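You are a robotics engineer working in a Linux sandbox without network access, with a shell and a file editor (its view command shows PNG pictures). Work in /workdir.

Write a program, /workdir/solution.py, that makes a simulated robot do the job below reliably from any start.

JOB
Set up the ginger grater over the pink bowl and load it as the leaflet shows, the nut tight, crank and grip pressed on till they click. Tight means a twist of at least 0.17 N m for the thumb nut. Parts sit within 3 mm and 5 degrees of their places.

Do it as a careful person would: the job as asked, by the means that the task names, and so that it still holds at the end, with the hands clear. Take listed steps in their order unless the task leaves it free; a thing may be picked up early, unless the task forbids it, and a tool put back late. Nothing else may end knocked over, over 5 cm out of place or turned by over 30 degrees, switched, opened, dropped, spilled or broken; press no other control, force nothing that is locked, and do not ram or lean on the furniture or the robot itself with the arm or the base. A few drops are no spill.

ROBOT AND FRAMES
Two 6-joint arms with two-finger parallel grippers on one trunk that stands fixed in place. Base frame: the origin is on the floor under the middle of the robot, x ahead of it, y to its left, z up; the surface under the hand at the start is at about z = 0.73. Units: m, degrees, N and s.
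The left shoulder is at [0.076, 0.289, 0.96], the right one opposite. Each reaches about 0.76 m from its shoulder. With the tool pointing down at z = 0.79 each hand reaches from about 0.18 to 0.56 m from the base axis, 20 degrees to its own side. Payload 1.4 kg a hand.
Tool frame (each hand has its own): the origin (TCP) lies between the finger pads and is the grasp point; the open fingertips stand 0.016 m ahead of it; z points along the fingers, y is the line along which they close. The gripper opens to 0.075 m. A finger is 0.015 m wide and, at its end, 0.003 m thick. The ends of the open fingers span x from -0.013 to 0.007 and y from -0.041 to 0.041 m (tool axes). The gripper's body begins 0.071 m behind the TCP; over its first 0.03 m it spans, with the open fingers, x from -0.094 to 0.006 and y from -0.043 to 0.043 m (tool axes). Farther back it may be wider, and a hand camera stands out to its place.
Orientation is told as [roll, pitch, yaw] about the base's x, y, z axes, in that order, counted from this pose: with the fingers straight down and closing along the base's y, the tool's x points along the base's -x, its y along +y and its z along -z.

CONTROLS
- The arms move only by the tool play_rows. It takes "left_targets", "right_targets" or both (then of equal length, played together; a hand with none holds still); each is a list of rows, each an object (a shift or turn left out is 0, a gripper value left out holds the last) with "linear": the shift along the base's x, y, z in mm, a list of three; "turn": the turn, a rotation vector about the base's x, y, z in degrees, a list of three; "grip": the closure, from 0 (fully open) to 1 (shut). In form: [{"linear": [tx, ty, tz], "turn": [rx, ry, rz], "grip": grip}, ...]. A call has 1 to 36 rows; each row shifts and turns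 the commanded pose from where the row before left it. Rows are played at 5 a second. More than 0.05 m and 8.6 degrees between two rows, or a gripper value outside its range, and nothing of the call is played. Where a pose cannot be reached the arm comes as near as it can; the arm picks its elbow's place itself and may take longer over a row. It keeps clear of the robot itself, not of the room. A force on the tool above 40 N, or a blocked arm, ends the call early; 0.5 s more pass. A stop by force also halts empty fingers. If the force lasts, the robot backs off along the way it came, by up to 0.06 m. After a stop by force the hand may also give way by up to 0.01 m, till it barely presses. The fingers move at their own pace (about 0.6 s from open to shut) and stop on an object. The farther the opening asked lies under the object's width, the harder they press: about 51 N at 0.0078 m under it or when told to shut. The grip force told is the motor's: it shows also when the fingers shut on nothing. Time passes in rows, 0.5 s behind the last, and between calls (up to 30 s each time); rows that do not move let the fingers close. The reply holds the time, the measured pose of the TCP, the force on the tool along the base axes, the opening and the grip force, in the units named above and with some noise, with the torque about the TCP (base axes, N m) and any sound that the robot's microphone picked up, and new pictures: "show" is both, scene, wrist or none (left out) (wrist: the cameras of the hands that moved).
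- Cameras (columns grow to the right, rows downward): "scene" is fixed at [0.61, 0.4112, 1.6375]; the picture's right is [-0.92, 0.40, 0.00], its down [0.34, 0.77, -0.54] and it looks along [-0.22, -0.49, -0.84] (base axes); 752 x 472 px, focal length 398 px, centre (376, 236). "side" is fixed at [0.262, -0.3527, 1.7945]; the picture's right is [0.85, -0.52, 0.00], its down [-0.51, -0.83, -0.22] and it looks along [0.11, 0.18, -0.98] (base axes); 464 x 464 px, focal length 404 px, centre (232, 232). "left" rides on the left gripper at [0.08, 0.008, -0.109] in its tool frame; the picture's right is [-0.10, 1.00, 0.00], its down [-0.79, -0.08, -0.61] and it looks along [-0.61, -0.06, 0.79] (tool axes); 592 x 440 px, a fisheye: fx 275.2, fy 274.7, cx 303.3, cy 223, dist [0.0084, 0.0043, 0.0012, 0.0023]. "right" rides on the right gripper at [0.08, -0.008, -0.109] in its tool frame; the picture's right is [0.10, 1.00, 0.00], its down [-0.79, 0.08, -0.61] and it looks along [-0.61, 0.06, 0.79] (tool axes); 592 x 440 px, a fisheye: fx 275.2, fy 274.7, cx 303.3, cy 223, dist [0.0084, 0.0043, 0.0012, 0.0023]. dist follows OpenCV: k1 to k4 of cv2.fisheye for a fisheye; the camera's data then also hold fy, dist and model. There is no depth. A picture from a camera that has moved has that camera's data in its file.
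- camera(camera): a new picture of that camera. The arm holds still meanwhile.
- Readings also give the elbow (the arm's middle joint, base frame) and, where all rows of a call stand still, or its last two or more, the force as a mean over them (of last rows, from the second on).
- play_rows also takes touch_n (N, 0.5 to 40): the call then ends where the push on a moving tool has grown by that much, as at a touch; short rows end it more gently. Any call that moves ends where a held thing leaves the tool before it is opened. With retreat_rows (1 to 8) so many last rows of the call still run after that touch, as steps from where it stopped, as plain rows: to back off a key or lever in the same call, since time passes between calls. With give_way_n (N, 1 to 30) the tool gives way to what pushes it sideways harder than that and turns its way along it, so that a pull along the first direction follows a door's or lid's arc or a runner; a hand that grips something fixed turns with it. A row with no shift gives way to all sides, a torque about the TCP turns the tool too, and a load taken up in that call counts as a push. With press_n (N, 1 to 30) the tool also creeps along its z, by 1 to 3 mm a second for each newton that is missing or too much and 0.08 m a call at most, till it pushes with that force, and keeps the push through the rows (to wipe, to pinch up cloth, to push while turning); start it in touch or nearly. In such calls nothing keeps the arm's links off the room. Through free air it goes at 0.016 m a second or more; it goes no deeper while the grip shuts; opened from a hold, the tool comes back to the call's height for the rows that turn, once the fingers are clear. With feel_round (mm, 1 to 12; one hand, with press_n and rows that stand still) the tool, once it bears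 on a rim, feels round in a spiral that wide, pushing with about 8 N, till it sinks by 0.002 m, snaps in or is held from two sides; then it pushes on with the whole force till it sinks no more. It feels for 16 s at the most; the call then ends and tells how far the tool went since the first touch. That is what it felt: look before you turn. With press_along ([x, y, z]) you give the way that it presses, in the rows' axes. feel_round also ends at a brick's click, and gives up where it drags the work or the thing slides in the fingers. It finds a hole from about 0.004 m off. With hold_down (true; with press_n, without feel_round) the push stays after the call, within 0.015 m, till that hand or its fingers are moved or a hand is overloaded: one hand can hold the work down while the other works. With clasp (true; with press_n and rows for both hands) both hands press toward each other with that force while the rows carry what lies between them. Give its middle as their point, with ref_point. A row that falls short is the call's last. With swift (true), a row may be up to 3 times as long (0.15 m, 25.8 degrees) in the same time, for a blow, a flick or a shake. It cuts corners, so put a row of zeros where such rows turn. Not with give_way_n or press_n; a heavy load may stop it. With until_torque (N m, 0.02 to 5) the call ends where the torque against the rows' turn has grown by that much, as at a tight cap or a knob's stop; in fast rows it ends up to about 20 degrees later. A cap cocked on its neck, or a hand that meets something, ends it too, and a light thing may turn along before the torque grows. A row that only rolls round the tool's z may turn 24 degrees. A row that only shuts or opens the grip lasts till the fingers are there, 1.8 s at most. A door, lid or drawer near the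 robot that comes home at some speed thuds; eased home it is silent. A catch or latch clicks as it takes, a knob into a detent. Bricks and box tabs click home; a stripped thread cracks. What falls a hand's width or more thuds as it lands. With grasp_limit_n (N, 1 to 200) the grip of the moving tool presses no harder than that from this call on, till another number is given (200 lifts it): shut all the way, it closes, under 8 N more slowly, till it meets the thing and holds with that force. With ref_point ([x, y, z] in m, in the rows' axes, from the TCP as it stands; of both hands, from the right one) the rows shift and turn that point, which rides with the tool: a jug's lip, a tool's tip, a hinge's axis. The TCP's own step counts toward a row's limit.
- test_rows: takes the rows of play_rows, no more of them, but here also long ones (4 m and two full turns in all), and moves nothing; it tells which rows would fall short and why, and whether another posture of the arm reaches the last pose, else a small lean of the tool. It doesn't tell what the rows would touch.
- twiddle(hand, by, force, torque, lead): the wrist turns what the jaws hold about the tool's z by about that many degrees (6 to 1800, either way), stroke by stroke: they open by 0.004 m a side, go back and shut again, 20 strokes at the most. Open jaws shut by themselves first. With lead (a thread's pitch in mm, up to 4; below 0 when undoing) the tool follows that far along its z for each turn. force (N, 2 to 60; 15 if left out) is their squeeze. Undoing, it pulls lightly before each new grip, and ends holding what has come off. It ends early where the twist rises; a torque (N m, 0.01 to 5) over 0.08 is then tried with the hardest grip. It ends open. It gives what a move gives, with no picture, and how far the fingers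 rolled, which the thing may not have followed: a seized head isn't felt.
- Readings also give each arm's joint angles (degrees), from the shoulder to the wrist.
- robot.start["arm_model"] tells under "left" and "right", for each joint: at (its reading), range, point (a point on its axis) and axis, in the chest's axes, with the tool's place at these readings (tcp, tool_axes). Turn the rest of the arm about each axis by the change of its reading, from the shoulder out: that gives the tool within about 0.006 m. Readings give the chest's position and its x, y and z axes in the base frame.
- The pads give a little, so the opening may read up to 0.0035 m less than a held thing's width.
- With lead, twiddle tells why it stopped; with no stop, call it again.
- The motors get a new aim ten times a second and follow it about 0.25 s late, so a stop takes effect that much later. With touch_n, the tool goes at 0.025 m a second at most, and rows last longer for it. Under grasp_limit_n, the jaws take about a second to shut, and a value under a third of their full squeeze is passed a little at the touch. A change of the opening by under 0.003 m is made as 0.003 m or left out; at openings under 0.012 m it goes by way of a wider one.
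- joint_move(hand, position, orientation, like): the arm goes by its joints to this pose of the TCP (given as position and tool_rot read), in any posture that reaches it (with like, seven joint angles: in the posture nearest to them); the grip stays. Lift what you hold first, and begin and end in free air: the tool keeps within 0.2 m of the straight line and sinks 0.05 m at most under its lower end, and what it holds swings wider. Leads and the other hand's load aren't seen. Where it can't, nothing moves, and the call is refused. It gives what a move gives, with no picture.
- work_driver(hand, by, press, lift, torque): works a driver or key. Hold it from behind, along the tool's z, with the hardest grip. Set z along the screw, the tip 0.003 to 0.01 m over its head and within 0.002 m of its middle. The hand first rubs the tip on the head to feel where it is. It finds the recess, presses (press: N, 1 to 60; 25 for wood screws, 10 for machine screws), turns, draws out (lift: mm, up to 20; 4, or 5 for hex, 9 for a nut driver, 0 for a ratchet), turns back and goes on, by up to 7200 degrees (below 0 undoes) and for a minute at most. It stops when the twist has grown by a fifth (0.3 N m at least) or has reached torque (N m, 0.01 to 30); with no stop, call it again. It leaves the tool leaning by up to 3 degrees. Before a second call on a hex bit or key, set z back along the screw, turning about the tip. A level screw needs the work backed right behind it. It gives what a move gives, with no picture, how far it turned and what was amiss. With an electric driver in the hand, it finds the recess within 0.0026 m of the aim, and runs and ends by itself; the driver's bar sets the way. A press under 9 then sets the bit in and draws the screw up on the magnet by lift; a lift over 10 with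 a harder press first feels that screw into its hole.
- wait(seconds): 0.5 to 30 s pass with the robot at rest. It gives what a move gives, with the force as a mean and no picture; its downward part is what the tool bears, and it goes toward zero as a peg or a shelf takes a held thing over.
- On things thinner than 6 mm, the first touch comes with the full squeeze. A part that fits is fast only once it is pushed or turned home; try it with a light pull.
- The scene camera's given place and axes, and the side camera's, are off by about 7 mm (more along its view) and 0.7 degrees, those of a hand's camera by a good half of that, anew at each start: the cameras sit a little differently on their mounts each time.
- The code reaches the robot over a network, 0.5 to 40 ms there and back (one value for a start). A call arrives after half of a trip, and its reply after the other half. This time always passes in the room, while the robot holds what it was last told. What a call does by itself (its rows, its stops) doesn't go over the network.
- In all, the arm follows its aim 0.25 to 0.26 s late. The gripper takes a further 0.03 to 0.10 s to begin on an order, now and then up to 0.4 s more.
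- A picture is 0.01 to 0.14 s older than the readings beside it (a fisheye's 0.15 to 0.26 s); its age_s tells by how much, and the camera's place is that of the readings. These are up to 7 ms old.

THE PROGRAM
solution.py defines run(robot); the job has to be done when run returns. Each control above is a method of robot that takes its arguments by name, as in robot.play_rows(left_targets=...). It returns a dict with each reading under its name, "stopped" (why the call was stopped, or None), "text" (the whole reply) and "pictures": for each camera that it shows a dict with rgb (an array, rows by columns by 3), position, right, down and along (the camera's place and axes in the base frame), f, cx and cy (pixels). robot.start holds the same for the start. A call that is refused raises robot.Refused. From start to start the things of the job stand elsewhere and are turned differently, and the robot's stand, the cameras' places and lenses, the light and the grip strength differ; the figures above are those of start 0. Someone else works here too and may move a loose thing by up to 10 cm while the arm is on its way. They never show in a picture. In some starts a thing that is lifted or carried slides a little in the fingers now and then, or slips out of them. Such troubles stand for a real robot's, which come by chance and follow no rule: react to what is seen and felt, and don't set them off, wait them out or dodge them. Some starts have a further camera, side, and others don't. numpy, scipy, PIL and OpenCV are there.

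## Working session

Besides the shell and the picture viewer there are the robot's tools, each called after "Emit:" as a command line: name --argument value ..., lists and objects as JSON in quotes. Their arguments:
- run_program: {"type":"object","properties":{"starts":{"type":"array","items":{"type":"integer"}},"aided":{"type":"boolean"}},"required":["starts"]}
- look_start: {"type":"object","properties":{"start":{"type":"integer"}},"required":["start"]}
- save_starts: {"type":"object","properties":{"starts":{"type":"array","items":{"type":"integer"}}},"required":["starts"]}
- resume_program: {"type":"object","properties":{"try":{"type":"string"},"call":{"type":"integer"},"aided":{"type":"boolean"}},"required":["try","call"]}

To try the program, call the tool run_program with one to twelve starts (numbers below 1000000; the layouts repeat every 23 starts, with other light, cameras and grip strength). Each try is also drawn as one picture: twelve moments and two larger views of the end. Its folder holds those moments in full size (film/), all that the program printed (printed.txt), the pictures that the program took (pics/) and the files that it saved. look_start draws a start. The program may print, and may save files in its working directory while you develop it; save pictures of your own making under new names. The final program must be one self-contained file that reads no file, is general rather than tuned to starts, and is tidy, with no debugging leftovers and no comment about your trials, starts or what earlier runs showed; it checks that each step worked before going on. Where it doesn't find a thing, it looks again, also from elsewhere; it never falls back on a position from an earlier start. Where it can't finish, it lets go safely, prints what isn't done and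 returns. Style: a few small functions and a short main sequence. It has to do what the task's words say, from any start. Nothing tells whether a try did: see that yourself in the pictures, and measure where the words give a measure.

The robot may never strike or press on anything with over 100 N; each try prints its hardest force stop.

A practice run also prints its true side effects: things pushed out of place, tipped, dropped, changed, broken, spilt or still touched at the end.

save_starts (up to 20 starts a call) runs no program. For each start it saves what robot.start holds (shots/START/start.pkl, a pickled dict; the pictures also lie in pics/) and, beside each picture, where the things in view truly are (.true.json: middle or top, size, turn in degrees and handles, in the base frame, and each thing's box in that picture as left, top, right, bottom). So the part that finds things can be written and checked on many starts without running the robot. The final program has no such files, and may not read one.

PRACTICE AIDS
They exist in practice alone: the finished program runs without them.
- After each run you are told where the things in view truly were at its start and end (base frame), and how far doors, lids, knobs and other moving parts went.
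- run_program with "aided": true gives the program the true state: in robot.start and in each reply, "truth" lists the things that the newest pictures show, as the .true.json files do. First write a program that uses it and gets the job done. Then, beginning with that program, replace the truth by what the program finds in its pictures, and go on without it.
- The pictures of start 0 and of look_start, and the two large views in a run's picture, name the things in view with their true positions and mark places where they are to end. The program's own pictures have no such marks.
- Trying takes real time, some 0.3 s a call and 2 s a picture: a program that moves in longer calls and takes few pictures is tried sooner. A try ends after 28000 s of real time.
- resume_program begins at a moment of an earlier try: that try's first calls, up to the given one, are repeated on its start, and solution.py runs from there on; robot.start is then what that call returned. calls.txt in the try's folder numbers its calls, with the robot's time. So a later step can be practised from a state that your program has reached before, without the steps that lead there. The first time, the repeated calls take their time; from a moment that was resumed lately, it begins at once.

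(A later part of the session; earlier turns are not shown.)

```bash
cd /workdir/dev; cat F; ls; cat sub.py; cat ../src/50_world*
```

```text
#!/bin/bash
cd /workdir/dev; export OMP_NUM_THREADS=1 OPENBLAS_NUM_THREADS=1
echo ${@:-$(seq 0 22)} | xargs -n1 -P2 python3 fake.py 2>&1 | grep -v "^ *[~^]*$" | tail -30 | cut -c1-260
F
build.py
d_base.py
d_crank.py
d_fing.py
d_fing2.py
d_fing3.py
d_hous.py
d_more.py
d_more2.py
dims.py
e_arm.py
e_arm2.py
fake.py
gather.py
hooks.py
kin_test.py
layouts.py
lib0.py
load.py
m.py
m1.py
m2.py
m3.py
m4.py
md.py
raw.py
show.py
sub.py
t1.py
t_15.py
t_8.py
t_aa.py
t_aa2.py
t_arc.py
t_b3.py
t_body.py
t_body2.py
t_cl.py
t_col.py
t_dark.py
t_dbg.py
t_dbg2.py
t_dbg3.py
t_drag.py
t_drift.py
t_drop.py
t_drop2.py
t_drops.py
t_fall.py
t_fall2.py
t_find.py
t_fit.py
t_gin.py
t_gin2.py
t_gin3.py
t_gp.py
t_grip.py
t_lay.py
t_lost.py
t_lost2.py
t_mv.py
t_plan.py
t_push.py
t_rel.py
t_rk.py
t_scan.py
t_short.py
t_sight.py
t_site.py
t_trunk.py
t_twin.py
t_w.py
t_why.py
t_why2.py
t_why3.py
t_x.py
vw.py
import glob
def sub(f,a,b):
    f=glob.glob(f'/workdir/src/{f}*')[0] if f[0].isdigit() else '/workdir/dev/'+f
    s=open(f).read(); assert s.count(a)==1,(f,s.count(a),a); open(f,'w').write(s.replace(a,b))
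def redef(f,name,code):
    import re
    f=glob.glob(f'/workdir/src/{f}*')[0]; s=open(f).read()
    m=re.search(r'^(def|class) '+name+r'\b.*?\n\n\n',s,re.S|re.M); assert m,name
    open(f,'w').write(s[:m.start()]+(code.strip('\n')+'\n\n\n' if code.strip() else '')+s[m.end():])
# ---------------------------------------------------------------- where everything is

STATES, SEEN, GLIMPSED = 6 * 26, 0.55, 0.4
HELD, LYING = spread(3, 3, 6, 6, 6, 6), spread(6, 6, 0.3, 0.5, 0.5, 8)
SWUNG, ASKEW = spread(0.3, 0.3, 2, 1, 1, 10), spread(0, 0, 4, 9, 9, 0)


class Frame:
    """A pose that hangs on another one. One Kalman filter keeps the errors of all frames."""

    def __init__(self, parent, place, doubt):
        self.world = parent.world
        self.slot = slice(6 * len(self.world.frames), 6 * len(self.world.frames) + 6)
        self.world.frames.append(self)
        self.put(parent, place, doubt)

    @property
    def pose(self):
        return self.parent.pose @ self.place

    def own_slopes(self):
        return np.eye(6)

    def slopes(self):
        """The frame's step, in its own axes, for each of the filter's errors."""
        slopes = carry(inv(self.place)) @ self.parent.slopes()
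        slopes[:, self.slot] += self.own_slopes()
        return slopes

    def slopes_from(self, other):
        return self.slopes() - carry(inv(self.pose) @ other.pose) @ other.slopes()

    def correct(self, step):
        self.place = self.place @ from_step(step)

    def loosen(self, doubt):
        self.world.doubt[self.slot, self.slot] += doubt

    def put(self, parent, place, doubt):
        self.parent, self.place = parent, place
        self.world.doubt[self.slot] = self.world.doubt[:, self.slot] = 0
        self.world.doubt[self.slot, self.slot] = doubt

    def hang_on(self, parent):
        change = np.eye(STATES)
        change[self.slot] = self.slopes_from(parent)
        self.world.doubt = change @ self.world.doubt @ change.T
        self.parent, self.place = parent, inv(parent.pose) @ self.pose


class Thing(Frame):
    """It hangs on the world while it lies loose, on an arm while it is held, and on another thing once it is fitted.
    It is known by the sum of its sightings, each worth less than 1; the way round that it is taken to lie has a lead on the others."""

    def __init__(self, world, name, kind):
        self.name, self.kind, self.shape, self.known, self.lead = name, kind, kind.shape, 0.0, 0.0
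        self.rests, self.fallen = CRADLED[None] if kind is DRUM else kind.rests, False
        super().__init__(world, EYE, spread(0))

    @property
    def middle(self):
        return at(self.pose, self.shape.middle)

    @property
    def fitted(self):
        return isinstance(self.parent, Thing)

    @property
    def dropped(self):
        return self.rests is self.kind.falls

    def in_own_axes(self, doubt):
        """Takes a doubt about the thing's middle, in the room's axes."""
        matrix = carry(inv(self.pose) @ shift(*self.middle))
        return matrix @ doubt @ matrix.T

    def loosen(self, doubt):
        super().loosen(self.in_own_axes(doubt))


class World:
    pose = EYE

    def __init__(self, robot):
        self.robot, self.world, self.frames, self.doubt = robot, self, [], np.zeros((STATES, STATES))
        self.chance, self.reply, self.clicked = np.random.default_rng(0), robot.start, False
        self.arms = self.left, self.right = Arm(self, "left"), Arm(self, "right")
        self.left.other, self.right.other = self.right, self.left
        kinds = dict(base=BASE, bowl=BOWL, drum=DRUM, cradle=CRADLE, housing=HOUSING, column=COLUMN, pusher=PUSHER,
                     crank=CRANK, ginger=GINGER, second_ginger=GINGER, nut=NUT, grip=GRIP, hopper=HOPPER)
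        self.things = [Thing(self, name, kind) for name, kind in kinds.items()]
        self.__dict__.update({thing.name: thing for thing in self.things})
        self.table, self.kept, self.sighted = np.zeros((0, 2)), np.zeros((0, 4, 4)), []

    @property
    def loose(self):
        return [thing for thing in self.things if thing.parent is self and thing is not self.cradle]

    def slopes(self):
        return np.zeros((6, STATES))

    def correct(self, errors):
        for frame in self.frames:
            frame.correct(errors[frame.slot])


def blockers_for(eye, things, arms):
    """The shapes, placed in the camera's frame, that may stand between a camera pose and some things."""
    placed = [(t.shape, t.pose) for t in things[0].world.things if t.known and t not in things and t.kind not in (CRADLE, HOPPER)]
    placed += [(shape, arm.pose @ place) for arm in arms for shape, place in arm.fingers() + [(PALM, EYE)]]
    line = np.vstack([np.linspace(eye[:3, 3], t.middle, 20) for t in things])
    cone = np.hstack([np.linspace(0, norm(t.shape.half), 20) for t in things])
    return [(shape, inv(eye) @ pose) for shape, pose in placed
            if (norm(line - at(pose, shape.middle)) - cone).min() < norm(shape.half)]


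def best_fit(view, group, guess, doubt, blockers, start=None):
    """Fits from as many starts as the doubt calls for."""
    if start is not None:
        return fit(view, group, guess, doubt, start, 0, blockers)
    steps = np.random.default_rng(0).multivariate_normal(np.zeros(6), doubt, 16, check_valid="ignore")
    starts = [guess, guess] + [guess @ from_step(step) for step in steps]
    corners = group[0][0].corners
    moves = view.project(at(np.array(starts), corners)) - view.project(at(guess, corners))
    slip, warp = np.sqrt((moves.mean(1) ** 2).mean()), moves.std(1).mean()
    fits = []
    for start, reaches in zip(starts[:int(min(2 + 3 * warp, 12))], itertools.cycle([(4, 3, 2), (8, 5, 3, 2)])):
        fits.append(fit(view, group, guess, doubt, start, min(4 * slip, 60) * (slip > 1.5), blockers, reaches))
        if fits[-1].merit > 0.88:
            break
    return max(fits, key=lambda found: found.merit)


def picture_noise(view, shape, pose):
    """What a good fit leaves in doubt, however many edges it has."""
    distance, ray, size = norm(at(pose, shape.middle)), unit(inv(pose)[:3, 3] - shape.middle), norm(shape.half)
    blur = 0.25 * distance / view.focal[0]
    noise = spread(blur + 0.003 * size, np.degrees(blur / size) + 0.1)
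    noise[:3, :3] += np.outer(ray, ray) * (0.7 * blur * distance / size) ** 2
    return noise


def observe(view, thing, *company, start=None):
    """Corrects the filter by what a picture shows of a thing, or of several as one body."""
    world, camera = thing.world, view.camera
    guess, slopes = inv(camera.pose) @ thing.pose, thing.slopes_from(camera)
    group = [(t.shape, inv(thing.pose) @ t.pose) for t in (thing, *company)]
    blockers = blockers_for(camera.pose, [thing, *company], world.arms)
    noise = picture_noise(view, thing.shape, guess) + spread(1, 0.5) * bool(company)
    doubt = slopes @ world.doubt @ slopes.T + noise
    found = best_fit(view, group, guess, doubt, blockers, start)
    upsets = {world: thing.in_own_axes(LYING), camera.parent: thing.in_own_axes(HELD), world.drum: SWUNG}
    if found.merit < 0.83 and not company and thing.parent in upsets:
        second = best_fit(view, group, guess, doubt + upsets[thing.parent], blockers)
        if second.merit > max(found.merit + 0.08, SEEN) + 4 / (second.support + 1):
            Frame.loosen(thing, upsets[thing.parent])
            found, doubt = second, doubt + upsets[thing.parent]
    if found.score > SEEN:
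        pull = (found.information + inv(doubt)) @ to_step(inv(guess) @ found.pose)
        doubt = slopes @ world.doubt @ slopes.T + noise * (1 + 8 * max(0.85 - found.score, 0)) ** 2
        gain, left = world.doubt @ slopes.T @ inv(doubt), inv(found.information + inv(doubt))
        world.doubt = world.doubt - gain @ (doubt - left) @ gain.T
        world.doubt = (world.doubt + world.doubt.T) / 2
        world.correct(gain @ left @ pull)
        world.correct(gain @ to_step(inv(thing.pose) @ camera.pose @ guess @ from_step(slopes @ gain @ left @ pull)))
    return found
```

```bash
cd /workdir; X='set_jaws\|grp ' C=130 ./L 059_start146 | sed -n '/STEP first ginger/,$p' | uniq | head -150; cat runs/059_start146/printed.txt | uniq
```

```text
1494 STEP first ginger
1494 > fetch ginger _
1494 > inspect ginger
1494 > travel right [-20. -10. 110. 65. 0. 0.]
1495 > travel left [-12.4 41.5 90.4 34.6 -8.8 -2.5]
1498 > scan _
1498 see l second_ginger 0.88 52 d [-2. 1.9 0.2 0.4 0.4 0.] sd 4.50
1498 see l ginger 0.87 53 d [1.4 -0.9 0.2 -0.2 0.4 0.8] sd 1.52
1498 see l ginger 0.90 54 d [0. 0. 0.1 -0.1 0.3 0.1] sd 0.60
1498 > find ginger
1498 > travel left [20. -10. 110. 65. 0. 0.]
1499 > pick right ginger [-2.7 -0.7 44.9 -20.3 153.8 4.5] 22.80
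1499 > take_hold right ginger [-2.7 -0.7 44.9 -20.3 153.8 4.5] 22.80
1500 > travel right [56.3 49.7 70.1 42. -16.7 41.1]
1502 see r ginger 0.87 45 d [-1.5 -2.1 -0.1 -0.4 0.3 0.1] sd 6.09
1504 see r ginger 0.85 52 d [-0.6 -0.9 0.9 0. -0. -0.] sd 1.36
1506 see r ginger 0.79 55 d [-0.2 -0.8 1.1 0. -0.1 0.] sd 1.04
1511 see r ginger 0.84 55 d [-0.7 -0.7 0.7 -0.1 -0.3 -0.] sd 1.91
1511 > travel right [28.4 5.3 94.3 70.5 -22.3 61.8]
1513 > enter right _ 55
1514 see r hopper 0.74 107 d [-0.9 1.4 1.3 -0.1 -0. 0.6] sd 1.57
1514 see r ginger 0.81 53 d [-0.3 -0.1 0.3 0.2 -0.1 -0.] sd 0.70
1514 > frame_mouth right _
1514 > travel left [-36.1 53.5 47.8 46.7 -32.4 -36.5]
1516 see l hopper 0.67 119 d [0.6 0.5 -0. 0.5 0.2 -0.3] sd 1.87
1516 see l ginger 0.89 47 d [0.8 0.7 0.6 -0. -0.2 0.2] sd 1.29
1517 see l hopper 0.65 116 d [0.2 -0.2 -0.4 0.3 0.3 -0.2] sd 0.69
1520 see l hopper 0.65 108 d [0.2 -0.1 -0.2 0.3 0.2 -0.1] sd 0.55
1520 see l ginger 0.76 41 d [1. -0.2 0.7 0.2 -0.2 -0.] sd 1.01
1521 see r hopper 0.85 132 d [0. 0.3 -0.1 0.1 -0.1 0.2] sd 0.78
1521 see r ginger 0.75 49 d [-0.2 -0.1 0.1 0. -0. -0.] sd 0.43
1524 see l hopper 0.67 111 d [0.1 -0.2 -0.2 0.2 0.2 -0.1] sd 0.46
1524 see l ginger 0.91 54 d [-0.5 0.3 -0.2 0.1 -0. -0.] sd 0.52
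1525 see r hopper 0.82 128 d [-0.6 -0.1 -0.1 0.2 -0.1 -0.] sd 0.45
1525 see r ginger 0.72 47 d [-0.2 -0.1 0.1 0. -0. -0.] sd 0.37
1527 miss [-0.3 0. 60.8 0. 0.2 -0.1]
1529 slid 6.89 of 5.80 F -0.50
1529 miss [0.4 -0.4 53.9 0. 0.2 -0.2]
1531 miss [-0.1 -0.8 52.2 -0.1 0.1 -0.1]
1532 miss [1.2 0.6 48.1 0.2 0.1 0.]
1533 miss [-0.3 -0.1 43.2 0. 0.1 0.3]
1534 miss [-0.4 0.4 41.6 0.1 0.1 -0.1]
1535 miss [-0.7 0. 36.4 -0.2 -0. -0.1]
1536 miss [-0. -0.5 30.5 -0.2 -0.2 0.2]
1537 miss [0.3 -0. 30. 0. 0.2 0.]
1538 miss [-0.2 0.5 26.4 0.1 0.1 0.1]
1539 miss [-0.3 -0.1 22.3 0.1 -0.4 0.1]
1540 miss [0.5 0.5 19.8 -0.1 -0.2 0.]
1543 > drop_in right hopper
1547 > travel right [-20. -10. 110. 65. 0. 0.]
1548 > travel left [-44.3 50.5 44. 46.9 -12.1 -81.]
1550 see l ginger 0.45 15 d [-0.9 -0.2 -0.1 0.4 0.2 -0.] sd 2.41
1550 > travel left [20. -10. 110. 65. 0. 0.]
1551 > travel right [8.4 24. 86.1 55.2 24.2 45.6]
1553 see r ginger 0.53 20 d [0.7 -1.4 0.2 1. -0.7 0.] sd 2.25
1553 > travel right [-20. -10. 110. 65. 0. 0.]
1554 > travel left [-43.3 40.9 62.9 37.6 -8.3 -96.4]
1556 see l ginger 0.51 16 d [0.7 -1.7 -0.2 1.3 0.3 -0.1] sd 2.63
1556 > travel left [20. -10. 110. 65. 0. 0.]
1557 > travel right [11.6 31.4 74.7 64.3 27.6 33.3]
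1559 see r ginger 0.46 15 d [0.7 -0.5 0.1 0.5 0.4 0.] sd 2.23
1559 > travel right [-20. -10. 110. 65. 0. 0.]
1560 > travel left [-71. 40.7 60.1 40.8 -0.8 83.9]
1563 see l ginger 0.47 14 d [1.7 -0.6 -0. 0.4 0.5 -0.1] sd 2.62
1563 > travel left [20. -10. 110. 65. 0. 0.]
1565 > travel right [5.3 14.7 99.6 43. 22.2 58.2]
1567 see r ginger 0.64 24 d [0.3 -0.9 0.2 1. 0.3 0.] sd 2.23
1567 SNAP 11 cpu 639.46 t 2603.00
1567 STEP second ginger
1567 > fetch second_ginger _
1567 > inspect second_ginger
1567 > travel right [-20. -10. 110. 65. 0. 0.]
1568 > travel left [-6.6 42.4 83.8 33.2 -19.2 44.2]
1570 > scan _
1570 see l second_ginger 0.88 52 d [-0.2 2.1 1.8 0.7 -0.1 0.1] sd 6.64
1570 see l second_ginger 0.87 51 d [0.1 0.2 0.3 0.2 -0. 0.] sd 1.02
1570 > find second_ginger
1570 > pick left second_ginger [-1.7 1. 37.8 44.1 164.5 -3.9] 22.80
1570 > take_hold left second_ginger [-1.7 1. 37.8 44.1 164.5 -3.9] 22.80
1571 > travel left [-11.6 28.7 105.3 32.8 -5.2 17.3]
1573 see l second_ginger 0.82 41 d [-2. 0. 0. 0. 0. -0.1] sd 3.01
1575 see l second_ginger 0.86 48 d [-1. 0.7 -0.9 -0. -0.2 0.1] sd 1.28
1577 see l second_ginger 0.83 53 d [0.7 0.6 -0.1 -0. -0.4 -0.] sd 1.09
1583 see l second_ginger 0.80 51 d [-1.3 0.9 1.3 0.7 -0.7 0.] sd 1.93
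1583 > set_down left [393.3 100. 730. 0. 0. -99.8]
1583 > travel left [-30.6 33.3 101.9 31.8 0.8 -21.7]
1585 see l second_ginger 0.78 50 d [0. -0.1 -0.5 0.2 -0. -0.] sd 0.80
1593 slid 7.20 of 16 F 4.10
1593 > let_go left _
1596 > inspect second_ginger
1596 > travel left [-21.3 49.1 73.3 52.4 9.5 -91.6]
1598 > scan _
1598 see l second_ginger 0.94 54 d [0.5 3.5 0.9 -0. -0.6 0.] sd 10.58
1598 > find second_ginger
1598 > travel left [20. -10. 110. 65. 0. 0.]
1599 > pick right second_ginger [0.7 -2.7 44.9 -128.8 98.8 28.6] 22.80
1599 > take_hold right second_ginger [0.7 -2.7 44.9 -128.8 98.8 28.6] 22.80
1600 > travel right [53.6 50.3 68.5 45.2 -18.7 47.3]
1602 see r second_ginger 0.79 42 d [2.5 -2.1 -1.2 -0.1 -0.3 0.] sd 7.13
1604 see r second_ginger 0.79 48 d [1.6 -0.4 -0.5 0.1 0.2 -0.] sd 1.46
1606 see r second_ginger 0.66 45 d [-0.4 1. 1.1 0.1 0.1 0.1] sd 1.07
1613 see r second_ginger 0.74 49 d [1.4 -0.1 2.3 1.7 1.1 -0.] sd 2.00
1613 > travel right [21.1 0.5 100.7 60.7 11.7 -31.8]
1615 > enter right _ 55
1616 see r hopper 0.81 95 d [0.3 0.3 -0.1 -0.1 0.1 0.2] sd 1.66
1616 see r second_ginger 0.70 46 d [0.2 -0.5 0.5 0.1 -0. 0.] sd 0.84
1616 > frame_mouth right _
1616 > travel left [-39.3 37.2 74.8 37.1 -20.3 -53.1]
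1618 see l hopper 0.77 152 d [1.5 0.9 -0.1 0.3 0.2 0.2] sd 2.16
1618 see l second_ginger 0.74 43 d [-0.8 1.2 -1.2 -0.5 -0.6 -0.1] sd 1.14
1619 see l hopper 0.76 152 d [0.2 -0.1 -0. 0.1 0.2 0.2] sd 0.60
1622 see l hopper 0.77 135 d [-0. 0. 0. 0.2 0.1 0.1] sd 0.47
1622 see l second_ginger 0.64 34 d [0.3 0.1 0.4 -0.1 -0.2 -0.] sd 0.99
1623 see r hopper 0.84 93 d [-0.6 -0.5 0. 0. -0. 0.1] sd 0.81
1623 see r second_ginger 0.64 41 d [0. -0.2 0.1 0.1 0.2 -0.] sd 0.48
1626 see l hopper 0.76 131 d [-0. 0. 0. 0.1 0.1 0.1] sd 0.39
1626 see l second_ginger 0.70 38 d [-0.3 0.6 -0.1 -0.1 -0.3 0.] sd 0.63
1627 see r hopper 0.82 89 d [-0.4 0. -0.2 0. -0. 0.] sd 0.60
1627 see r second_ginger 0.66 42 d [0.1 -0.2 0.2 0.1 0.2 -0.] sd 0.41
1629 miss [-0.6 -0.3 62.9 0.2 0. -0.1]
1632 slid 8.80 of 7.85 F 0.32
1632 miss [0.1 -0.3 54.1 0.2 0. -0.1]
1634 miss [0.4 0.7 52.2 0.2 -0.1 -0.1]
1635 miss [0.3 -0.3 47.6 -0.1 0.2 0.2]
1636 miss [0.1 0.4 43.8 -0. -0. 0.]
1637 miss [0.5 0.1 42.5 -0.1 -0. -0.1]
1638 miss [-0.6 0.6 40.1 -0. -0. 0.]
1639 miss [-0.1 -0.2 37.1 -0. -0. -0.1]
1640 miss [0.3 0.8 36.8 0.1 -0.1 -0.]
1643 > drop_in right hopper
1647 > travel right [-20. -10. 110. 65. 0. 0.]
1648 > travel left [-44.5 33.9 74.4 31. -1.3 -100.9]
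1650 see l second_ginger 0.38 15 d [-1. 1.1 -0.1 -1.3 -0.7 0.] sd 2.23
1650 > travel left [20. -10. 110. 65. 0. 0.]
1651 > travel right [5.2 14.6 99.6 43. 22. 58.3]
1653 see r second_ginger 0.34 12 d [-0.9 0.5 0.1 -0.4 -0.4 -0.] sd 2.42
1653 > travel right [-20. -10. 110. 65. 0. 0.]
1654 > travel left [-69.7 33.7 72.6 34.9 -7. 96.]
1657 see l second_ginger 0.33 12 d [0.2 0.2 -0. -1.6 0.1 -0.] sd 2.28
1657 > travel left [20. -10. 110. 65. 0. 0.]
1659 > travel right [38. 25.3 81.8 57.3 -24.3 -27.2]
1661 see r second_ginger 0.36 12 d [-0.7 -0.1 -0.3 0.1 -0.2 0.] sd 2.64
1661 > travel right [-20. -10. 110. 65. 0. 0.]
1662 > travel left [-71.2 47.9 47.9 47.3 2.8 79.2]
1665 see l second_ginger 0.37 12 d [0.4 0.6 0.2 -0.7 -0.1 -0.] sd 2.59
1665 > travel left [20. -10. 110. 65. 0. 0.]
1667 > travel right [37. 34.2 69.5 71.2 -22.7 -21.2]
1669 see r second_ginger 0.40 15 d [0.2 0. 0.2 -0. -0. 0.] sd 2.59
1669 > travel right [-20. -10. 110. 65. 0. 0.]
1670 > travel left [-69.4 28.1 85.8 20. -6. 96.5]
setting the base in reach: the housing is not where it was
setting the base in reach: the column slipped out of the fingers
setting the base in reach: the nut slipped out of the fingers
thumb nut: the nut slipped out of the fingers
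first ginger: the ginger is not seen standing in the hopper
second ginger: the second_ginger is not seen standing in the hopper
Not done: second ginger, pusher
```

```bash
cd /workdir/dev; cat ../src/30_parts*; python3 t_mv.py 059_start146 1538 1548; N=400 PAD=40 python3 show.py 059_start146 1550 1553 1567 1653 1661 1669; cat show.py
```

```text
# ---------------------------------------------------------------- the parts

def both(half, middle=0.0):
    return middle - half, middle + half


def square(half, z, x=0.0, y=0.0):
    return both(half, x), both(half, y), z


def base_shape():
    posts = [lathe([(15.65, 2.9), (31, 2.9)], shift(60, -52.1)), lathe([(15.65, 4), (26.7, 4), (28.2, 2.5)], shift(60, 30), (1,))]
    corners = [[[94.2 * x, 64.1 * y, 9.8, -y * math.sin(a), x * math.cos(a), 0, 5.8, 0, side, 4]]
               for x, y, side in itertools.product((1, -1), repeat=3) for a in np.radians([15, 30, 45, 60, 75])]
    return Shape([box(both(100), both(69.9), (4, 15.65), 5.8), *posts], [], [ring(shift(-39, 0, 16.4), 34.8, 2.3), *corners], RED, (0, 19))


def bowl_shape():
    wall = [(0, 28), (10, 42), (22, 52), (38, 59), (60, 62)]
    shape = Shape([lathe(wall)], [lathe([(max(h, 3), r - 3) for h, r in wall] + [(99, 59)])], tint=PINK)
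    flank = ring(shift(z=48), 25, 50) * (0.4, 0.4, 1, 1, 1, 1, 1, 1, 1, 2)
    shape.lines = np.vstack([ring(shift(z=60), 63.5), flank[flank[:, 8] == 1]])
    shape.half[:2] = 63.5
    return shape


def finger_shape():
    tip, middle, root = ((-5.6, 7.7), (-0.7, 1.75), 12.5), ((-26.7, 8.1), (0.2, 6.3), -14.5), ((-48.6, 8.5), (1.1, 16.7), -40)
    shape = Shape([wedge(middle, tip), wedge(root, middle), wedge(((-66, 9), (1.5, 23), -60), root)], tint=DARK)
    shape.lines = shape.lines[shape.lines[:, 2] > -39.9]
    return shape


def pinch(point, yaw=0.0, bite=8.0, lean=0.0, tilts=range(-180, 180, 10)):
    """Tool poses that close on a point along one line, with the fingertips so far past the point."""
    return [shift(*point) @ turn("z", yaw) @ turn("x", lean) @ turn("z", flip) @ turn("y", 180 + tilt) @ shift(z=bite - 16)
            for flip in (0, 180) for tilt in tilts]


def half_turn(axis, *point):
    return shift(*point) @ turn(axis, 180) @ inv(shift(*point))


def stances(shape, folds):
    """The ways in which a shape may come to lie when it falls over."""
    points = shape.middle + shape.half * np.random.default_rng(0).uniform(-1, 1, (4000, 3))
    centre, planes = points[shape.gap(points) < 0].mean(0), ConvexHull(shape.corners).equations
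    for down in [(0, 0, -1), (1, 0, 0), (0, 1, 0), (-1, 0, 0), (0, -1, 0), (0, 0, 1)][:{1: 6, 2: 3}.get(folds, 2)]:
        for _ in range(9):
            *down, offset = planes[np.argmin(planes[:, :3] @ down / (planes[:, :3] @ centre + planes[:, 3]))]
        roll = math.degrees(math.atan2(down[1], down[0])) * (folds < 4)
        yield shift(z=-offset) @ turn("y", math.degrees(math.acos(-round(down[2], 6)))) @ turn("z", -roll)


def stance_near(rests, pose):
    """Which of the rests a pose is nearest to, and that rest turned as the pose is."""
    way = np.argmax(rests[:, 2, :3] @ pose[2, :3])
    return way, turn("z", yaw_of(pose @ inv(rests[way]))) @ rests[way]


class Kind:
    """What is known of a part beforehand. It looks the same so many folds round its z, and goes into place down its z.
    Its twin is the half turn after which it looks nearly the same."""

    def __init__(self, shape, pinches=(), folds=1, rests=(EYE,), squeeze=200, twin=None, weight=0.3):
        self.shape, self.rests, self.squeeze, self.twin, self.weight = shape, np.array(rests), squeeze, twin, weight
        self.folds = turn("z", np.arange(folds) * 360 / folds)
        self.falls = np.array([*rests, *(s for s in stances(shape, folds) if abs(s[2, 2] - rests[0][2, 2]) > 0.3)])
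        self.grasps = np.array([grasp for _, grasps in pinches for grasp in grasps])
        self.widths = np.array([width for width, grasps in pinches for _ in grasps])
        points = np.vstack([shape.corners, shape.lines[:, :3]])
        self.skin = points[np.unique((points / 14).round(), axis=0, return_index=True)[1]]


ROUND = 24
FINGER = finger_shape()
PALM = Shape([box((-94, 6), both(43), (-85, -62)), lathe([(-200, 30), (-85, 30)], shift(-44))])
BASE = Kind(base_shape(), twin=half_turn("z"))
BOWL = Kind(bowl_shape(), [(4, pinch((59.5, 0, 52), 90, lean=8))], ROUND, squeeze=25, weight=1.2)
COLUMN = Kind(Shape([slab(both(18), both(53), (0, 6), 8), box(both(16), both(15, 11), (3.4, 52), 2.6),
                     box(*square(10.1, (52, 67.9), y=11)), wedge(square(10.1, 67.9, y=11), square(8, 70, y=11))],
                    [lathe([(0, 4.6), (6, 4.6)], shift(y=41)), lathe([(0, 3.6), (6, 3.6)], shift(y=-41))],
                    tint=RED, tinted=(-1, 52.5)),
              [(30, pinch((0, 11, 40))), (32, pinch((0, 11, 40), 90))], twin=half_turn("z", 0, 11), weight=2)
NUT = Kind(Shape([lathe([(0, 8), (6.4, 8)]), lathe([(6.4, 12.1), (19, 12.1)])], [lathe([(0, 2.9), (19, 2.9)])], tint=TAN, matt=False),
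           [(24.2, pinch((0, 0, 13), bite=7)), (24.2, pinch((0, 0, 13), bite=4, tilts=[*range(30, 90, 5), *range(275, 335, 5)])),
            (24.2, pinch((0, 0, 9.5), bite=3, tilts=range(90, 271, 5)))], ROUND)
NUT.falls = np.array([*NUT.falls, half_turn("x", 0, 0, 9.5)])
BARREL = shift(z=52.3) @ turn("y", 90)
HOUSING = Kind(Shape([lathe([(-39.3, 30), (39.3, 30)], BARREL), box((-37, 34.06), both(20.9), (67.3, 97)),
                      box((-14.5, 25.6), both(17.5), (0, 21))],
                     [lathe([(-39.3, 25.76), (34, 25.76)], BARREL), lathe([(34, 8.5), (39.3, 8.5)], BARREL),
                      box((-33.9, 31), both(17.8), (83.6, 97)), box(both(28.8, -1.5), both(14.6), (52.3, 83.6)),
                      wedge(square(12, 0, 5.5), square(10.4, 2, 5.5)), box(*square(10.4, (2, 18), 5.5))], tint=RED),
               [(41.8, pinch((0, 0, 88))), (60, pinch((0, 0, 52.3))), (40.1, pinch((5.5, 0, 10), 90, bite=0)),
                *((3.1, pinch((x, 0, 93), 90, bite=4)) for x in (32.5, -35.5))],
               twin=half_turn("z"), weight=1.6)
DRUM = Kind(Shape([lathe([(36.5, 28.5), (58.5, 28.5)]), lathe([(-33.4, 25.3), (36.5, 25.3)]),
                   lathe([(-44.6, 7.5), (-33.4, 7.5)]), box(*square(5.05, (-58.5, -44.6)))],
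                  [lathe([(-31, 22.9), (58.5, 22.9)], creases=(1,))], [ring(shift(z=-31), 25.3)], DARK, (36, 59)),
            [(57, pinch((0, 0, 49), yaw)) for yaw in range(0, 90, 15)]
            + [(50.6, pinch((0, 0, -26), yaw, 1.5, tilts=[*range(115, 150, 5), *range(215, 250, 5)])) for yaw in (-5, 0, 5)],
            4, [shift(z=28.5) @ turn("y", -90), shift(z=26.8) @ turn("y", -87.4)], weight=1.3)
DRUM.shape.patches.append(circle(shift(z=-33), 25.3, 24))
CRANK = Kind(Shape([box(*square(12, (0, 18))), box((12, 56), both(8), (0, 14)),
                    lathe([(0, 8), (14, 8)], shift(56)), lathe([(14, 4), (29.7, 4)], shift(56))],
                   [wedge(square(6.8, 0), square(5.3, 1.5)), box(*square(5.3, (1.5, 13)))], tint=DARK, tinted=(-1, 18.5)),
             [*((14, pinch((x, 0, 7), bite=4, lean=90)) for x in (32, 37, 42)), (18, pinch((0, 0, 9), bite=4, lean=90)),
              *((8, pinch((56, 0, 24), yaw, bite=3)) for yaw in range(0, 180, 10))],
             rests=[shift(z=13) @ turn("y", 5.2) @ turn("x", side) for side in (90, -90)], twin=half_turn("x", 0, 0, 7))
GRIP = Kind(Shape([lathe([(0, 11.9), (16.4, 11.9)], creases=(0,)), lathe([(16.4, 11.9), (26.8, 12.7), (33, 9.1)], creases=(1, 2))],
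                  [lathe([(0, 5.8), (1.5, 4.2)]), lathe([(1.5, 4.2), (15, 4.2)], creases=())], tint=TAN),
            [(25, pinch((0, 0, 13), bite=7, tilts=range(-180, 180, 5)))], ROUND, [shift(z=11.9) @ turn("y", 88.5)], twin=half_turn("x", 0, 0, 16.5))
HOPPER = Kind(Shape([box(both(32), both(17.55), (0, 56))], [box(both(28.9), both(14.45), (0, 56))], tint=GLASS, matt=False),
              [(35.1, pinch((0, 0, 44))), (64, pinch((0, 0, 44), 90))], 2, squeeze=20)
GINGER = Kind(Shape([lathe([(0, 11.4), (36, 11.4)])], tint=TAN),
              [(22.8, pinch((0, 0, 33), bite=4, tilts=range(-60, 61, 5)) @ shift(-2.5)), (22.8, pinch((0, 0, 27), bite=5))], ROUND, squeeze=6)
PUSHER = Kind(Shape([box(both(28), both(13.6), (2, 45)), wedge((both(26), both(11.6), 0), (both(28), both(13.6), 2)),
                     wedge((both(28), both(13.6), 45), (both(26), both(11.6), 47)),
                     lathe([(47, 8), (56.5, 12.9), (66.8, 12.9), (69, 10)], creases=(1, 2))], tint=TAN),
              [(27.2, pinch((0, 0, 39), bite=7)), (56, pinch((0, 0, 39), 90, bite=7))], 2, weight=0.7)
POSTS = np.array([(60, 30, 25), (60, -52.1, 25)])
POST_HOLDS = [Kind(BASE.shape, [(width, pinch(post, yaw, 5, tilts=range(-40, 41, 10))) for yaw in range(0, 180, 15)])
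              for post, width in zip(POSTS, (8, 5.8))]
HUB_PRESS = Kind(CRANK.shape, [(0, pinch((0, 0, 28), yaw, 0, lean, (-15, 0, 15))) for yaw in range(0, 180, 15) for lean in (-30, -15, 0, 15, 30)])
GRIP_CLAMP = Kind(Shape([lathe([(0, 12.5), (26, 12.5)])]), [(47, pinch((0, 0, z), bite=6, lean=90)) for z in (5, 8)])
TOWER = Shape([box((-103, 100), both(70), (0, 76)), box((-10, 150), both(35), (0, 210))])
CRADLED = shift(9, 0, 34) @ turn("y", -90)
CRADLE = Kind(Shape([box(both(45), both(34), (0, 24))], tint=TAN), folds=2)


1538 r [ 29.   6. 106.  58. -22.  62.] d [-0.1 -0.1 -0.2  0.2  0.1 -0.3] tcp [ 353. -171.  943.] [ 0.2 -0.1  1.5] 2540.5
1539 r [ 29.   6. 107.  57. -22.  62.] d [ 0.2 -0.3  0.   0.  -0.4 -0.1] tcp [ 353. -171.  939.] [-0.3  0.2  1.6] 2541.2
1540 r [ 28.   7. 108.  56. -22.  62.] d [ 0.2 -0.1 -0.4  0.4 -0.5 -0.1] tcp [ 354. -171.  936.] [0.5 0.2 2.8] 2541.9
1541 r [ 29.   7. 107.  57. -23.  62.] d [ 0.2  0.  -0.2  0.1 -0.1  0. ] tcp [ 354. -170.  937.] [-0.   1.1  0.7] 2542.6
1542 r [ 28.   6. 107.  57. -22.  62.] d [ 0.2  0.3 -0.2 -0.1 -0.5 -0.1] tcp [ 354. -172.  937.] [ 1.1  0.2 -0.4] 2543.3
1543 r [ 28.   6. 107.  57. -22.  62.] d [ 0.3  0.2 -0.1 -0.2 -0.5 -0.1] tcp [ 353. -171.  938.] [ 1.2  0.7 -0.2] 2544.1
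1544 r [ 29.   6. 107.  57. -22.  62.] d [-0.1 -0.   0.  -0.1  0.  -0.1] tcp [ 354. -171.  938.] [ 0.2 -0.5 -0.1] 2544.8
1547 r [ 32.   4. 100.  67. -23.  65.] d [ 0.   0.2  0.3 -0.4 -0.2 -0.2] tcp [ 339. -161.  980.] [ 0.4 -0.4 -2.2] 2548.7
1548 r [-20. -10. 110.  65.   0.   0.] d [ 0.  -0.1 -0.3  0.3 -0.3  0. ] tcp [ 290. -385.  995.] [-0.2 -0.8  1.6] 2551.1
"""show.py run [n or n:name or a-b ...]"""
from load import *
K=dict(base=BASE,bowl=BOWL,drum=DRUM,cradle=CRADLE,housing=HOUSING,column=COLUMN,pusher=PUSHER,crank=CRANK,ginger=GINGER,second_ginger=GINGER,nut=NUT,grip=GRIP,hopper=HOPPER)
if 'LEAFLET' in globals(): K['leaflet']=LEAFLET
SH=dict({k:v.shape for k,v in K.items()},FINGER=FINGER,PALM=PALM)
@functools.cache
def last(d):
    R=pickle.load(open(d+'/rec.pkl','rb')); return R[3] if len(R)>3 else R[0][-1]['k']
def picture(d,n,cam):
    fs=sorted((f[:-4] for f in glob.glob(d+'/pics/*.png') if '/000_' not in f),key=lambda f:int(f.split('/')[-1].split('_')[0]))
    f=fs[n-1+len(fs)-last(d)] if n else f'{d}/pics/000_{cam}'; p=json.load(open(f+'.json')); p['rgb']=cv2.imread(f+'.png')[...,::-1].copy(); return p
if __name__=='__main__':
    d=glob.glob('/workdir/runs/'+sys.argv[1])[0]; rec=pickle.load(open(d+'/rec.pkl','rb'))[0]; ims=[]; N=int(os.environ.get('N',330)); pad=int(os.environ.get('PAD',14))
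    for a in sys.argv[2:]:
        rng,_,name=a.partition(':'); lo,_,hi=rng.partition('-')
        for r in rec:
            if int(lo)<=r['n']<=int(hi or lo) and r['name'].startswith(name):
                v=View(picture(d,r['k'],r['cam']),None)
                ims.append(overlay(v,[([(SH[r['name']],EYE)],r[os.environ.get('WHICH','pose')])],n=N,pad=pad,blockers=[(SH[s],p) for s,p in r['blockers'] if s in SH],text=f"{r['n']} {r['name']} {r['score']:.2f}"))
    sheet(ims,min(len(ims),1330//N))
```

View /workdir/v/a.png

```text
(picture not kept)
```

```bash
cd /workdir/dev; cat > t_gin4.py <<'E'
from load import *
import re
np.set_printoptions(precision=1,suppress=True,linewidth=200)
for d in sorted(glob.glob('/workdir/runs/05[5789]_*')+glob.glob('/workdir/runs/06*')):
    try: R=pickle.load(open(d+'/rec.pkl','rb'))
    except Exception as e: continue
    L=open(d+'/log.txt').read()
    if 'STEP first ginger' not in L: continue
    out=[d[-12:]]
    for a,b,tag,ix in (('STEP first ginger','STEP second ginger','11',14),('STEP second ginger','STEP pusher','12',15)):
        if a not in L: continue
        s=L.split(a)[1].split(b)[0]
        e=s.rfind('> enter'); 
        if e<0: continue
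        pk=re.findall(r'> pick \w+ \w+ \[(.*?)\]',s[:e])[-1]; G=from_step(np.array(pk.split(),float))
        t=re.split('> drop_in|> let_go',s[e:])[0]; ms=re.findall(r'miss \[(.*?)\]',t); m=np.array(ms[-1].split(),float)
        al=None
        if tag in R[1]:
            st=pickle.loads(R[1][tag][1])[0]; al=st[ix]['place'][:2,3]
        sc=re.findall(r'see \w (?:second_)?ginger ([\d.]+)',s[e+len(t):])
        out+=['|','tilt %2.0f z %2.0f'%(np.degrees(np.arccos(-G[2,2])),G[2,3]),'h %4.1f'%m[2],'n%2d'%len(ms),al,' '.join(sc[:3])]
    print(*out)
E
python3 t_gin4.py
```

```text
055_start100 | tilt 25 z 45 h 15.2 n13 [11.8 -0.1] 0.65 | tilt 25 z 45 h 15.4 n13 [-11.7  -0.8] 0.66
055_start101 | tilt 25 z 45 h 16.7 n13 [11.4 -0.4] 0.70 | tilt 25 z 45 h 16.5 n13 [-11.4   0.6] 0.66
055_start102 | tilt 25 z 45 h 25.3 n12 [13.8  0.1] 0.79 | tilt 25 z 45 h 16.6 n13 [-13.2  -0.2] 0.67
055_start104 | tilt 25 z 45 h 15.3 n13 [ 6.6 -0.4] 0.74 | tilt 25 z 45 h 34.0 n11 [-16.7   0.4] 0.80
055_start106 | tilt 25 z 45 h 15.3 n13 [ 8.6 -1.4] 0.72 | tilt 25 z 45 h 24.0 n13 [-14.6  -1.1] 0.78
055_start107 | tilt 25 z 45 h 15.3 n13 [ 8.5 -0.3] 0.70 | tilt 25 z 45 h 32.9 n11 [-16.   -0.5] 0.68
055_start109 | tilt 25 z 45 h 12.0 n13 [10.9  0.5] 0.64 | tilt 25 z 45 h 15.3 n13 [-9.2 -1.3] 0.70
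055_start110 | tilt 25 z 45 h 14.8 n13 [ 6.3 -1. ] 0.73 | tilt 25 z 45 h 28.9 n12 [-16.2  -0.7] 0.82
055_start111 | tilt 25 z 45 h 15.7 n13 [11.   0.3] 0.77 | tilt 25 z 45 h 14.6 n13 [-9.5 -0.1] 0.68
057_start112 | tilt 25 z 45 h 17.8 n13 [14.1 -0.5] 0.63 | tilt 25 z 45 h 18.6 n13 [-11.8   0.1] 0.62
057_start113 | tilt 25 z 45 h 17.1 n13 [11.8 -0.4] 0.73 | tilt 25 z 45 h 14.7 n13 [-15.9   0.3] 0.82
057_start114 | tilt 25 z 45 h 15.6 n13 [14.5 -0.6] 0.70 | tilt 25 z 45 h 15.7 n13 [-11.5   0.2] 0.67
057_start115 | tilt 25 z 45 h 14.9 n13 [11.4 -0.9] 0.66 | tilt 25 z 45 h 14.9 n13 [-12.7  -0.9] 0.58
057_start116 | tilt 25 z 45 h 16.7 n13 [10.2 -0.7] 0.65 | tilt 25 z 45 h 15.4 n13 [-11.8  -0.8] 0.82
057_start117 | tilt 25 z 45 h 14.3 n13 [10.7 -0.8] 0.65 | tilt 25 z 45 h 16.0 n13 [-11.4  -1.2] 0.73
057_start118 | tilt 25 z 45 h 16.3 n13 [12.5 -0.7] 0.63 | tilt 25 z 45 h 15.3 n13 [-8.9 -0.9] 0.68
057_start119 | tilt 25 z 45 h 16.1 n13 [11.8 -0.7] 0.65 | tilt 25 z 45 h 14.3 n13 [-11.7  -0.8] 0.74
057_start120 | tilt 25 z 45 h 15.8 n13 [11.7 -0.2] 0.78 | tilt 25 z 45 h 15.0 n13 [-11.6   0.7] 0.76
057_start122 | tilt 25 z 45 h 26.0 n12 [11.5  0.5] 0.71 | tilt 25 z 45 h 17.1 n13 [-15.3   0.6] 0.77
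057_start124 | tilt 25 z 45 h 17.3 n13 [ 8.4 -0.4] 0.77 | tilt 30 z 45 h 37.9 n 9 [-14.1   0.1] 0.63
058_start123 | tilt 25 z 45 h 15.8 n13 [ 6.1 -0.1] 0.66 | tilt 25 z 45 h 33.4 n11 [-16.6  -0.3] 0.68
058_start125 | tilt 25 z 45 h 14.4 n13 [ 8.8 -0.2] 0.61 | tilt 20 z 45 h 32.5 n11 [-16.   -0.6] 0.78
058_start126 | tilt 25 z 45 h 12.4 n13 [12.2 -0.6] 0.64 | tilt 25 z 45 h 14.0 n13 [-14.5  -0.7] 0.64
058_start127 | tilt 25 z 45 h 15.5 n13 [8.  0.4] 0.80 | tilt 25 z 45 h 37.2 n 9 [-17.   -1.1] 0.71
058_start128 | tilt 25 z 45 h 17.5 n13 [13.2 -0.9] 0.65 | tilt 25 z 45 h 17.7 n13 [-11.  -0.] 0.67
058_start129 | tilt 25 z 45 h 16.3 n13 [ 9.7 -0.7] 0.61 | tilt 20 z 45 h 24.0 n13 [-13.6  -0.5] 0.70
058_start130 | tilt 25 z 45 h 17.0 n13 [ 5.6 -0.6] 0.79 | tilt 25 z 45 h 33.6 n11 [-13.9  -1.8] 0.70
058_start131 | tilt 25 z 45 h 15.5 n13 [12.1 -0.4] 0.65 | tilt 25 z 45 h 14.6 n13 [-11.1  -0.8] 0.63
058_start132 | tilt 25 z 45 h 16.1 n13 [11.3  0.7] 0.78 | tilt 25 z 45 h 12.8 n13 [-16.1   0.9] 0.70
058_start133 | tilt 25 z 45 h 11.8 n13 [ 8.9 -0.5] 0.81 | tilt 30 z 45 h 22.2 n13 [-12.6  -0.2] 0.79
058_start134 | tilt 25 z 45 h 15.3 n13 [10.5 -0.3] 0.74 | tilt 25 z 45 h 18.0 n13 [-11.9  -0.4] 0.60
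058_start135 | tilt 25 z 45 h 15.5 n13 [8.3 0.4] 0.71 | tilt 30 z 45 h 26.6 n13 [-11.  -0.] 0.21 0.13 0.21
059_start136 | tilt 25 z 45 h 12.7 n16 [ 8.2 -0.9] 0.65 | tilt 25 z 45 h 33.2 n11 [-12.3  -0.9] 0.66 0.77
059_start137 | tilt 25 z 45 h 13.9 n16 [ 9.  -0.6] 0.80 | tilt 20 z 45 h 31.2 n12 [-13.3  -1.1] 0.61 0.63
059_start138 | tilt 25 z 45 h 14.5 n16 [10.9  0.3] 0.66 | tilt 25 z 45 h 15.5 n16 [-13.8   0.8] 0.75 0.63
059_start139 | tilt 25 z 45 h 13.4 n16 [15.7  0.5] 0.81 | tilt 25 z 45 h 13.6 n16 [-7.8 -1.7] 0.77 0.77
059_start141 | tilt 25 z 45 h 13.3 n16 [11.9 -0.8] 0.66 | tilt 25 z 45 h 12.9 n16 [-10.9  -0.3] 0.51 0.69 0.73
059_start142 | tilt 25 z 45 h 14.0 n16 [11.3 -0.6] 0.74 | tilt 25 z 45 h 14.0 n16 [-12.    0.4] 0.68 0.82
059_start143 | tilt 25 z 45 h 13.6 n16 [ 8.4 -0.9] 0.66 | tilt 30 z 45 h 33.5 n11 [-13.   -0.5] 0.65 0.70
059_start144 | tilt 25 z 45 h 14.2 n16 [ 8.8 -0.9] 0.64 | tilt 25 z 45 h 31.6 n12 [-16.2   0.6] 0.75 0.66
059_start145 | tilt 25 z 45 h 16.5 n16 [11.6  0.4] 0.80 | tilt 25 z 45 h 12.3 n16 [-9.7  0. ] 0.69 0.84
059_start146 | tilt 25 z 45 h 19.8 n12 [-3.8 -0.7] 0.45 0.53 0.51 | tilt 25 z 45 h 36.8 n 9 None 0.38 0.34 0.33
059_start147 | tilt 25 z 45 h 16.5 n14 [11.8 -0.7] 0.70 | tilt 25 z 45 h 13.0 n16 [-12.1  -0.4] 0.70 0.76
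```

```bash
cd /workdir; ls v | head -50; cat src/67_grasps*
```

```text
b.png
# ---------------------------------------------------------------- choosing grasps

LIFT = (0, 0, 35)


def opening(width, spare=24):
    return np.minimum(width + spare, 75)


@functools.cache
def sound_grasps(kind, aside=0):
    """Which of a kind's grasps keep the rest of the hand off the part, even if it is so far aside."""
    gaps = [gap_to([(kind.shape, EYE)], *hand_balls(kind.grasps @ shift(x, 0, -back), widths)) for x in both(aside)
            for back, widths in ((0, kind.widths + 6), (0, opening(kind.widths)), (15, opening(kind.widths)))]
    return np.min(gaps, 0) > 1


def elbow_room(arm, thing, joints, widths):
    """How much room the arm has round it while it handles a thing, for each set of joint angles."""
    centres, radii = arm_balls(arm, joints, widths)
    gaps = [gap_to(obstacles(arm.world, thing), centres, radii), 4 * ((centres[..., 2] - 1.2 * radii).min(1) - TABLE),
            15 + fence_gap(arm.world, centres, radii) / 4]
    return np.min(gaps + [gap_to_arm(arm.other, [arm.other.read], centres, radii)] if arm.other.busy else gaps, 0)


def blind(arm, thing, tools):
    """Whether other things hide the thing from the hand's camera just before each grasp."""
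    sight = at(tools, np.linspace(arm.camera.place[:3, 3] - (0, 0, 50), (8, 0, -12), 12))
    return gap_to(obstacles(arm.world, thing), sight, np.full(12, 4)) < 0


def grasp_costs(arm, thing, poses, away, spare=24, push=(0, 0, 0), kind=None):
    """How awkward it is to hold the thing, by pose, fold and grasp, and to move it away so far."""
    kind = kind or thing.kind
    if len(poses) > 4:
        return np.vstack([grasp_costs(arm, thing, poses[i:i + 4], away, spare, push, kind) for i in range(0, len(poses), 4)])
    tools = (np.array(poses)[:, None] @ kind.folds)[:, :, None] @ kind.grasps
    costs = np.full(tools.shape[:3], np.inf)
    index = np.argwhere(sound_grasps(kind) & (tools[..., 2, 2] < 0.1))
    tools = tools[tuple(index.T)]
    joints = arm.joints_for(np.array([tools, tools @ shift(z=-45), shift(*away) @ tools]))
    strain = arm.strain(joints[0], push) if norm(push) else 0 * joints[0]
    room = np.minimum(slack(joints).min(0), slack(joints[0] + strain))
    keep = room > 2
    if keep.any():
        widths = np.tile(opening(kind.widths[index[keep, 2]], spare), 3)
        gap = elbow_room(arm, thing, joints[:, keep].reshape(-1, 6), widths).reshape(3, -1).min(0)
        tilt = np.degrees(np.arccos(np.clip(-tools[keep, 2, 2], -1, 1)))
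        effort = norm(strain[keep]) / 15 if norm(push) else tilt / 45
        risk = 4 * arm.dread(joints[1, keep]) + (6 * blind(arm, thing, tools[keep]) if away is LIFT else 0)
        costs[tuple(index[keep].T)] = np.where(gap > 2.5, 10 / room[keep] + 12 / np.maximum(gap, 1) + effort ** 2 + risk, np.inf)
    return costs + (kind.widths < 10) + ~sound_grasps(kind, 3)


def best_grasp(arm, thing, kind, push=(0, 0, 0), angle=0):
    """The tool's place, and the width, to push a fitted thing with, or to turn it clockwise."""
    before, after = grasp_costs(arm, thing, [thing.pose, thing.pose @ turn("z", -angle)], (0, 0, 0), 20, push, kind)
    costs = before + np.minimum(after, 10)
    if np.isinf(costs.min()):
        raise Setback(f"the {arm.side} hand cannot get at the {thing.name}")
    fold, grasp = np.unravel_index(costs.argmin(), costs.shape)
    return kind.folds[fold] @ kind.grasps[grasp], kind.widths[grasp]


def lifting_cost(thing, *without):
    """How awkward it is at best to pick a thing up, or would be without some others."""
    known = {other: other.known for other in without}
    for other in without:
        other.known = 0.0
    cost = min(grasp_costs(arm, thing, [thing.pose], LIFT).min() for arm in thing.world.arms if not arm.busy)
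    for other in without:
        other.known = known[other]
    return cost


def hindrance(thing):
    """The neighbour, if any, that has to make way before a thing can be picked up."""
    world, cost = thing.world, lifting_cost(thing)
    neighbours = [t for t in world.loose if t not in (thing, world.base, world.drum) and norm(t.middle - thing.middle) < 200]
    if cost > 7:
        costs = {t: lifting_cost(thing, t) + 7 for t in neighbours if lifting_cost(t) < 7}
        return min((t for t in costs if costs[t] < cost), key=costs.get, default=None)


def on_top(world, points):
    """How far each set of points lies within the part of the table that the things stood on at first."""
    planes = ConvexHull(world.table).equations
    return -(points[..., :2] @ planes[:, :2].T + planes[:, 2]).max((-2, -1))


def landings(thing, count):
    """Stances to put a thing down in. One that has fallen over may be let go aslant, so that it drops onto another side."""
    kind, chance = thing.kind, thing.world.chance
    if not thing.fallen:
        return kind.rests[0]
    ways = chance.integers(len(kind.falls), size=count) * chance.integers(2, size=count)
    slants = chance.integers(2, size=count) * np.where(ways, 22, 10)
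    poses = turn("x", slants) @ turn("z", chance.uniform(0, 360, count)) @ kind.falls[ways]
    return shift(z=-at(poses, kind.shape.corners)[..., 2].min(1)) @ poses


def free_spots(thing, *kept):
    """Random poses on the table in which a thing is well clear of all others, and of the room that is kept free."""
    world, kind = thing.world, thing.kind
    spots = world.chance.uniform(world.table.min(0), world.table.max(0), (3000, 2))
    spots = spots[np.hypot(spots[:, 0] - 60, abs(spots[:, 1]) - 300) < 580]
    poses = on_table(*spots.T, world.chance.uniform(0, 360, len(spots))) @ landings(thing, len(spots))
    skins = at(poses, kind.skin)
    gaps = gap_to(obstacles(world, thing) + [(BASE.shape, pose) for pose in (*world.kept, *kept)], skins, np.zeros(len(kind.skin)))
    gaps = np.minimum(gaps, on_top(world, skins) + 18)
    return poses[gaps > np.clip(np.sort(gaps)[-80], 10, 30)][:500]


def at_rest(thing, pose):
    return on_table(*pose[:2, 3]) @ stance_near(thing.kind.falls, pose)[1]


def spot_costs(arms, thing, spots):
    """How awkward it is to lift a thing, by arm, spot and grasp."""
    return np.hstack([[grasp_costs(arm, thing, some, LIFT).min(1) for arm in arms] for some in np.array_split(spots, 1 + len(spots) // 5)])


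def next_hop(thing, goal):
    """The arm, grasp and width to pick a thing up with, and where to put it down for another grasp if that pays.
    The goal tells what each grasp costs each arm in the end."""
    arms = [arm for arm in thing.world.arms if not arm.busy]
    here = np.array([grasp_costs(arm, thing, [thing.pose], LIFT)[0] for arm in arms])
    here *= thing.world.chance.uniform(1, 1.15, here.shape)
    ahead = final = np.array([goal(arm) for arm in arms])
    if (here + final[:, None]).min() > 8:
        spots = free_spots(thing)[:3000 // len(thing.kind.folds)]
        down = spot_costs(arms, thing, spots)
        up = spot_costs(arms, thing, [at_rest(thing, spot) for spot in spots]) if thing.fallen else down
        for _ in range(3):
            via = down + (up + ahead[:, None]).min((0, 2))[:, None] + 2
            ahead = np.minimum(final, via.min(1, initial=np.inf))
    costs = here + ahead[:, None]
    if np.isinf(costs.min()):
        raise Setback(f"no grasp suits the {thing.name}")
    index, fold, grasp = np.unravel_index(costs.argmin(), costs.shape)
    stop = spots[via[index, :, grasp].argmin()] if ahead[index, grasp] < final[index, grasp] else None
    return arms[index], thing.kind.folds[fold] @ thing.kind.grasps[grasp], thing.kind.widths[grasp], stop
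```

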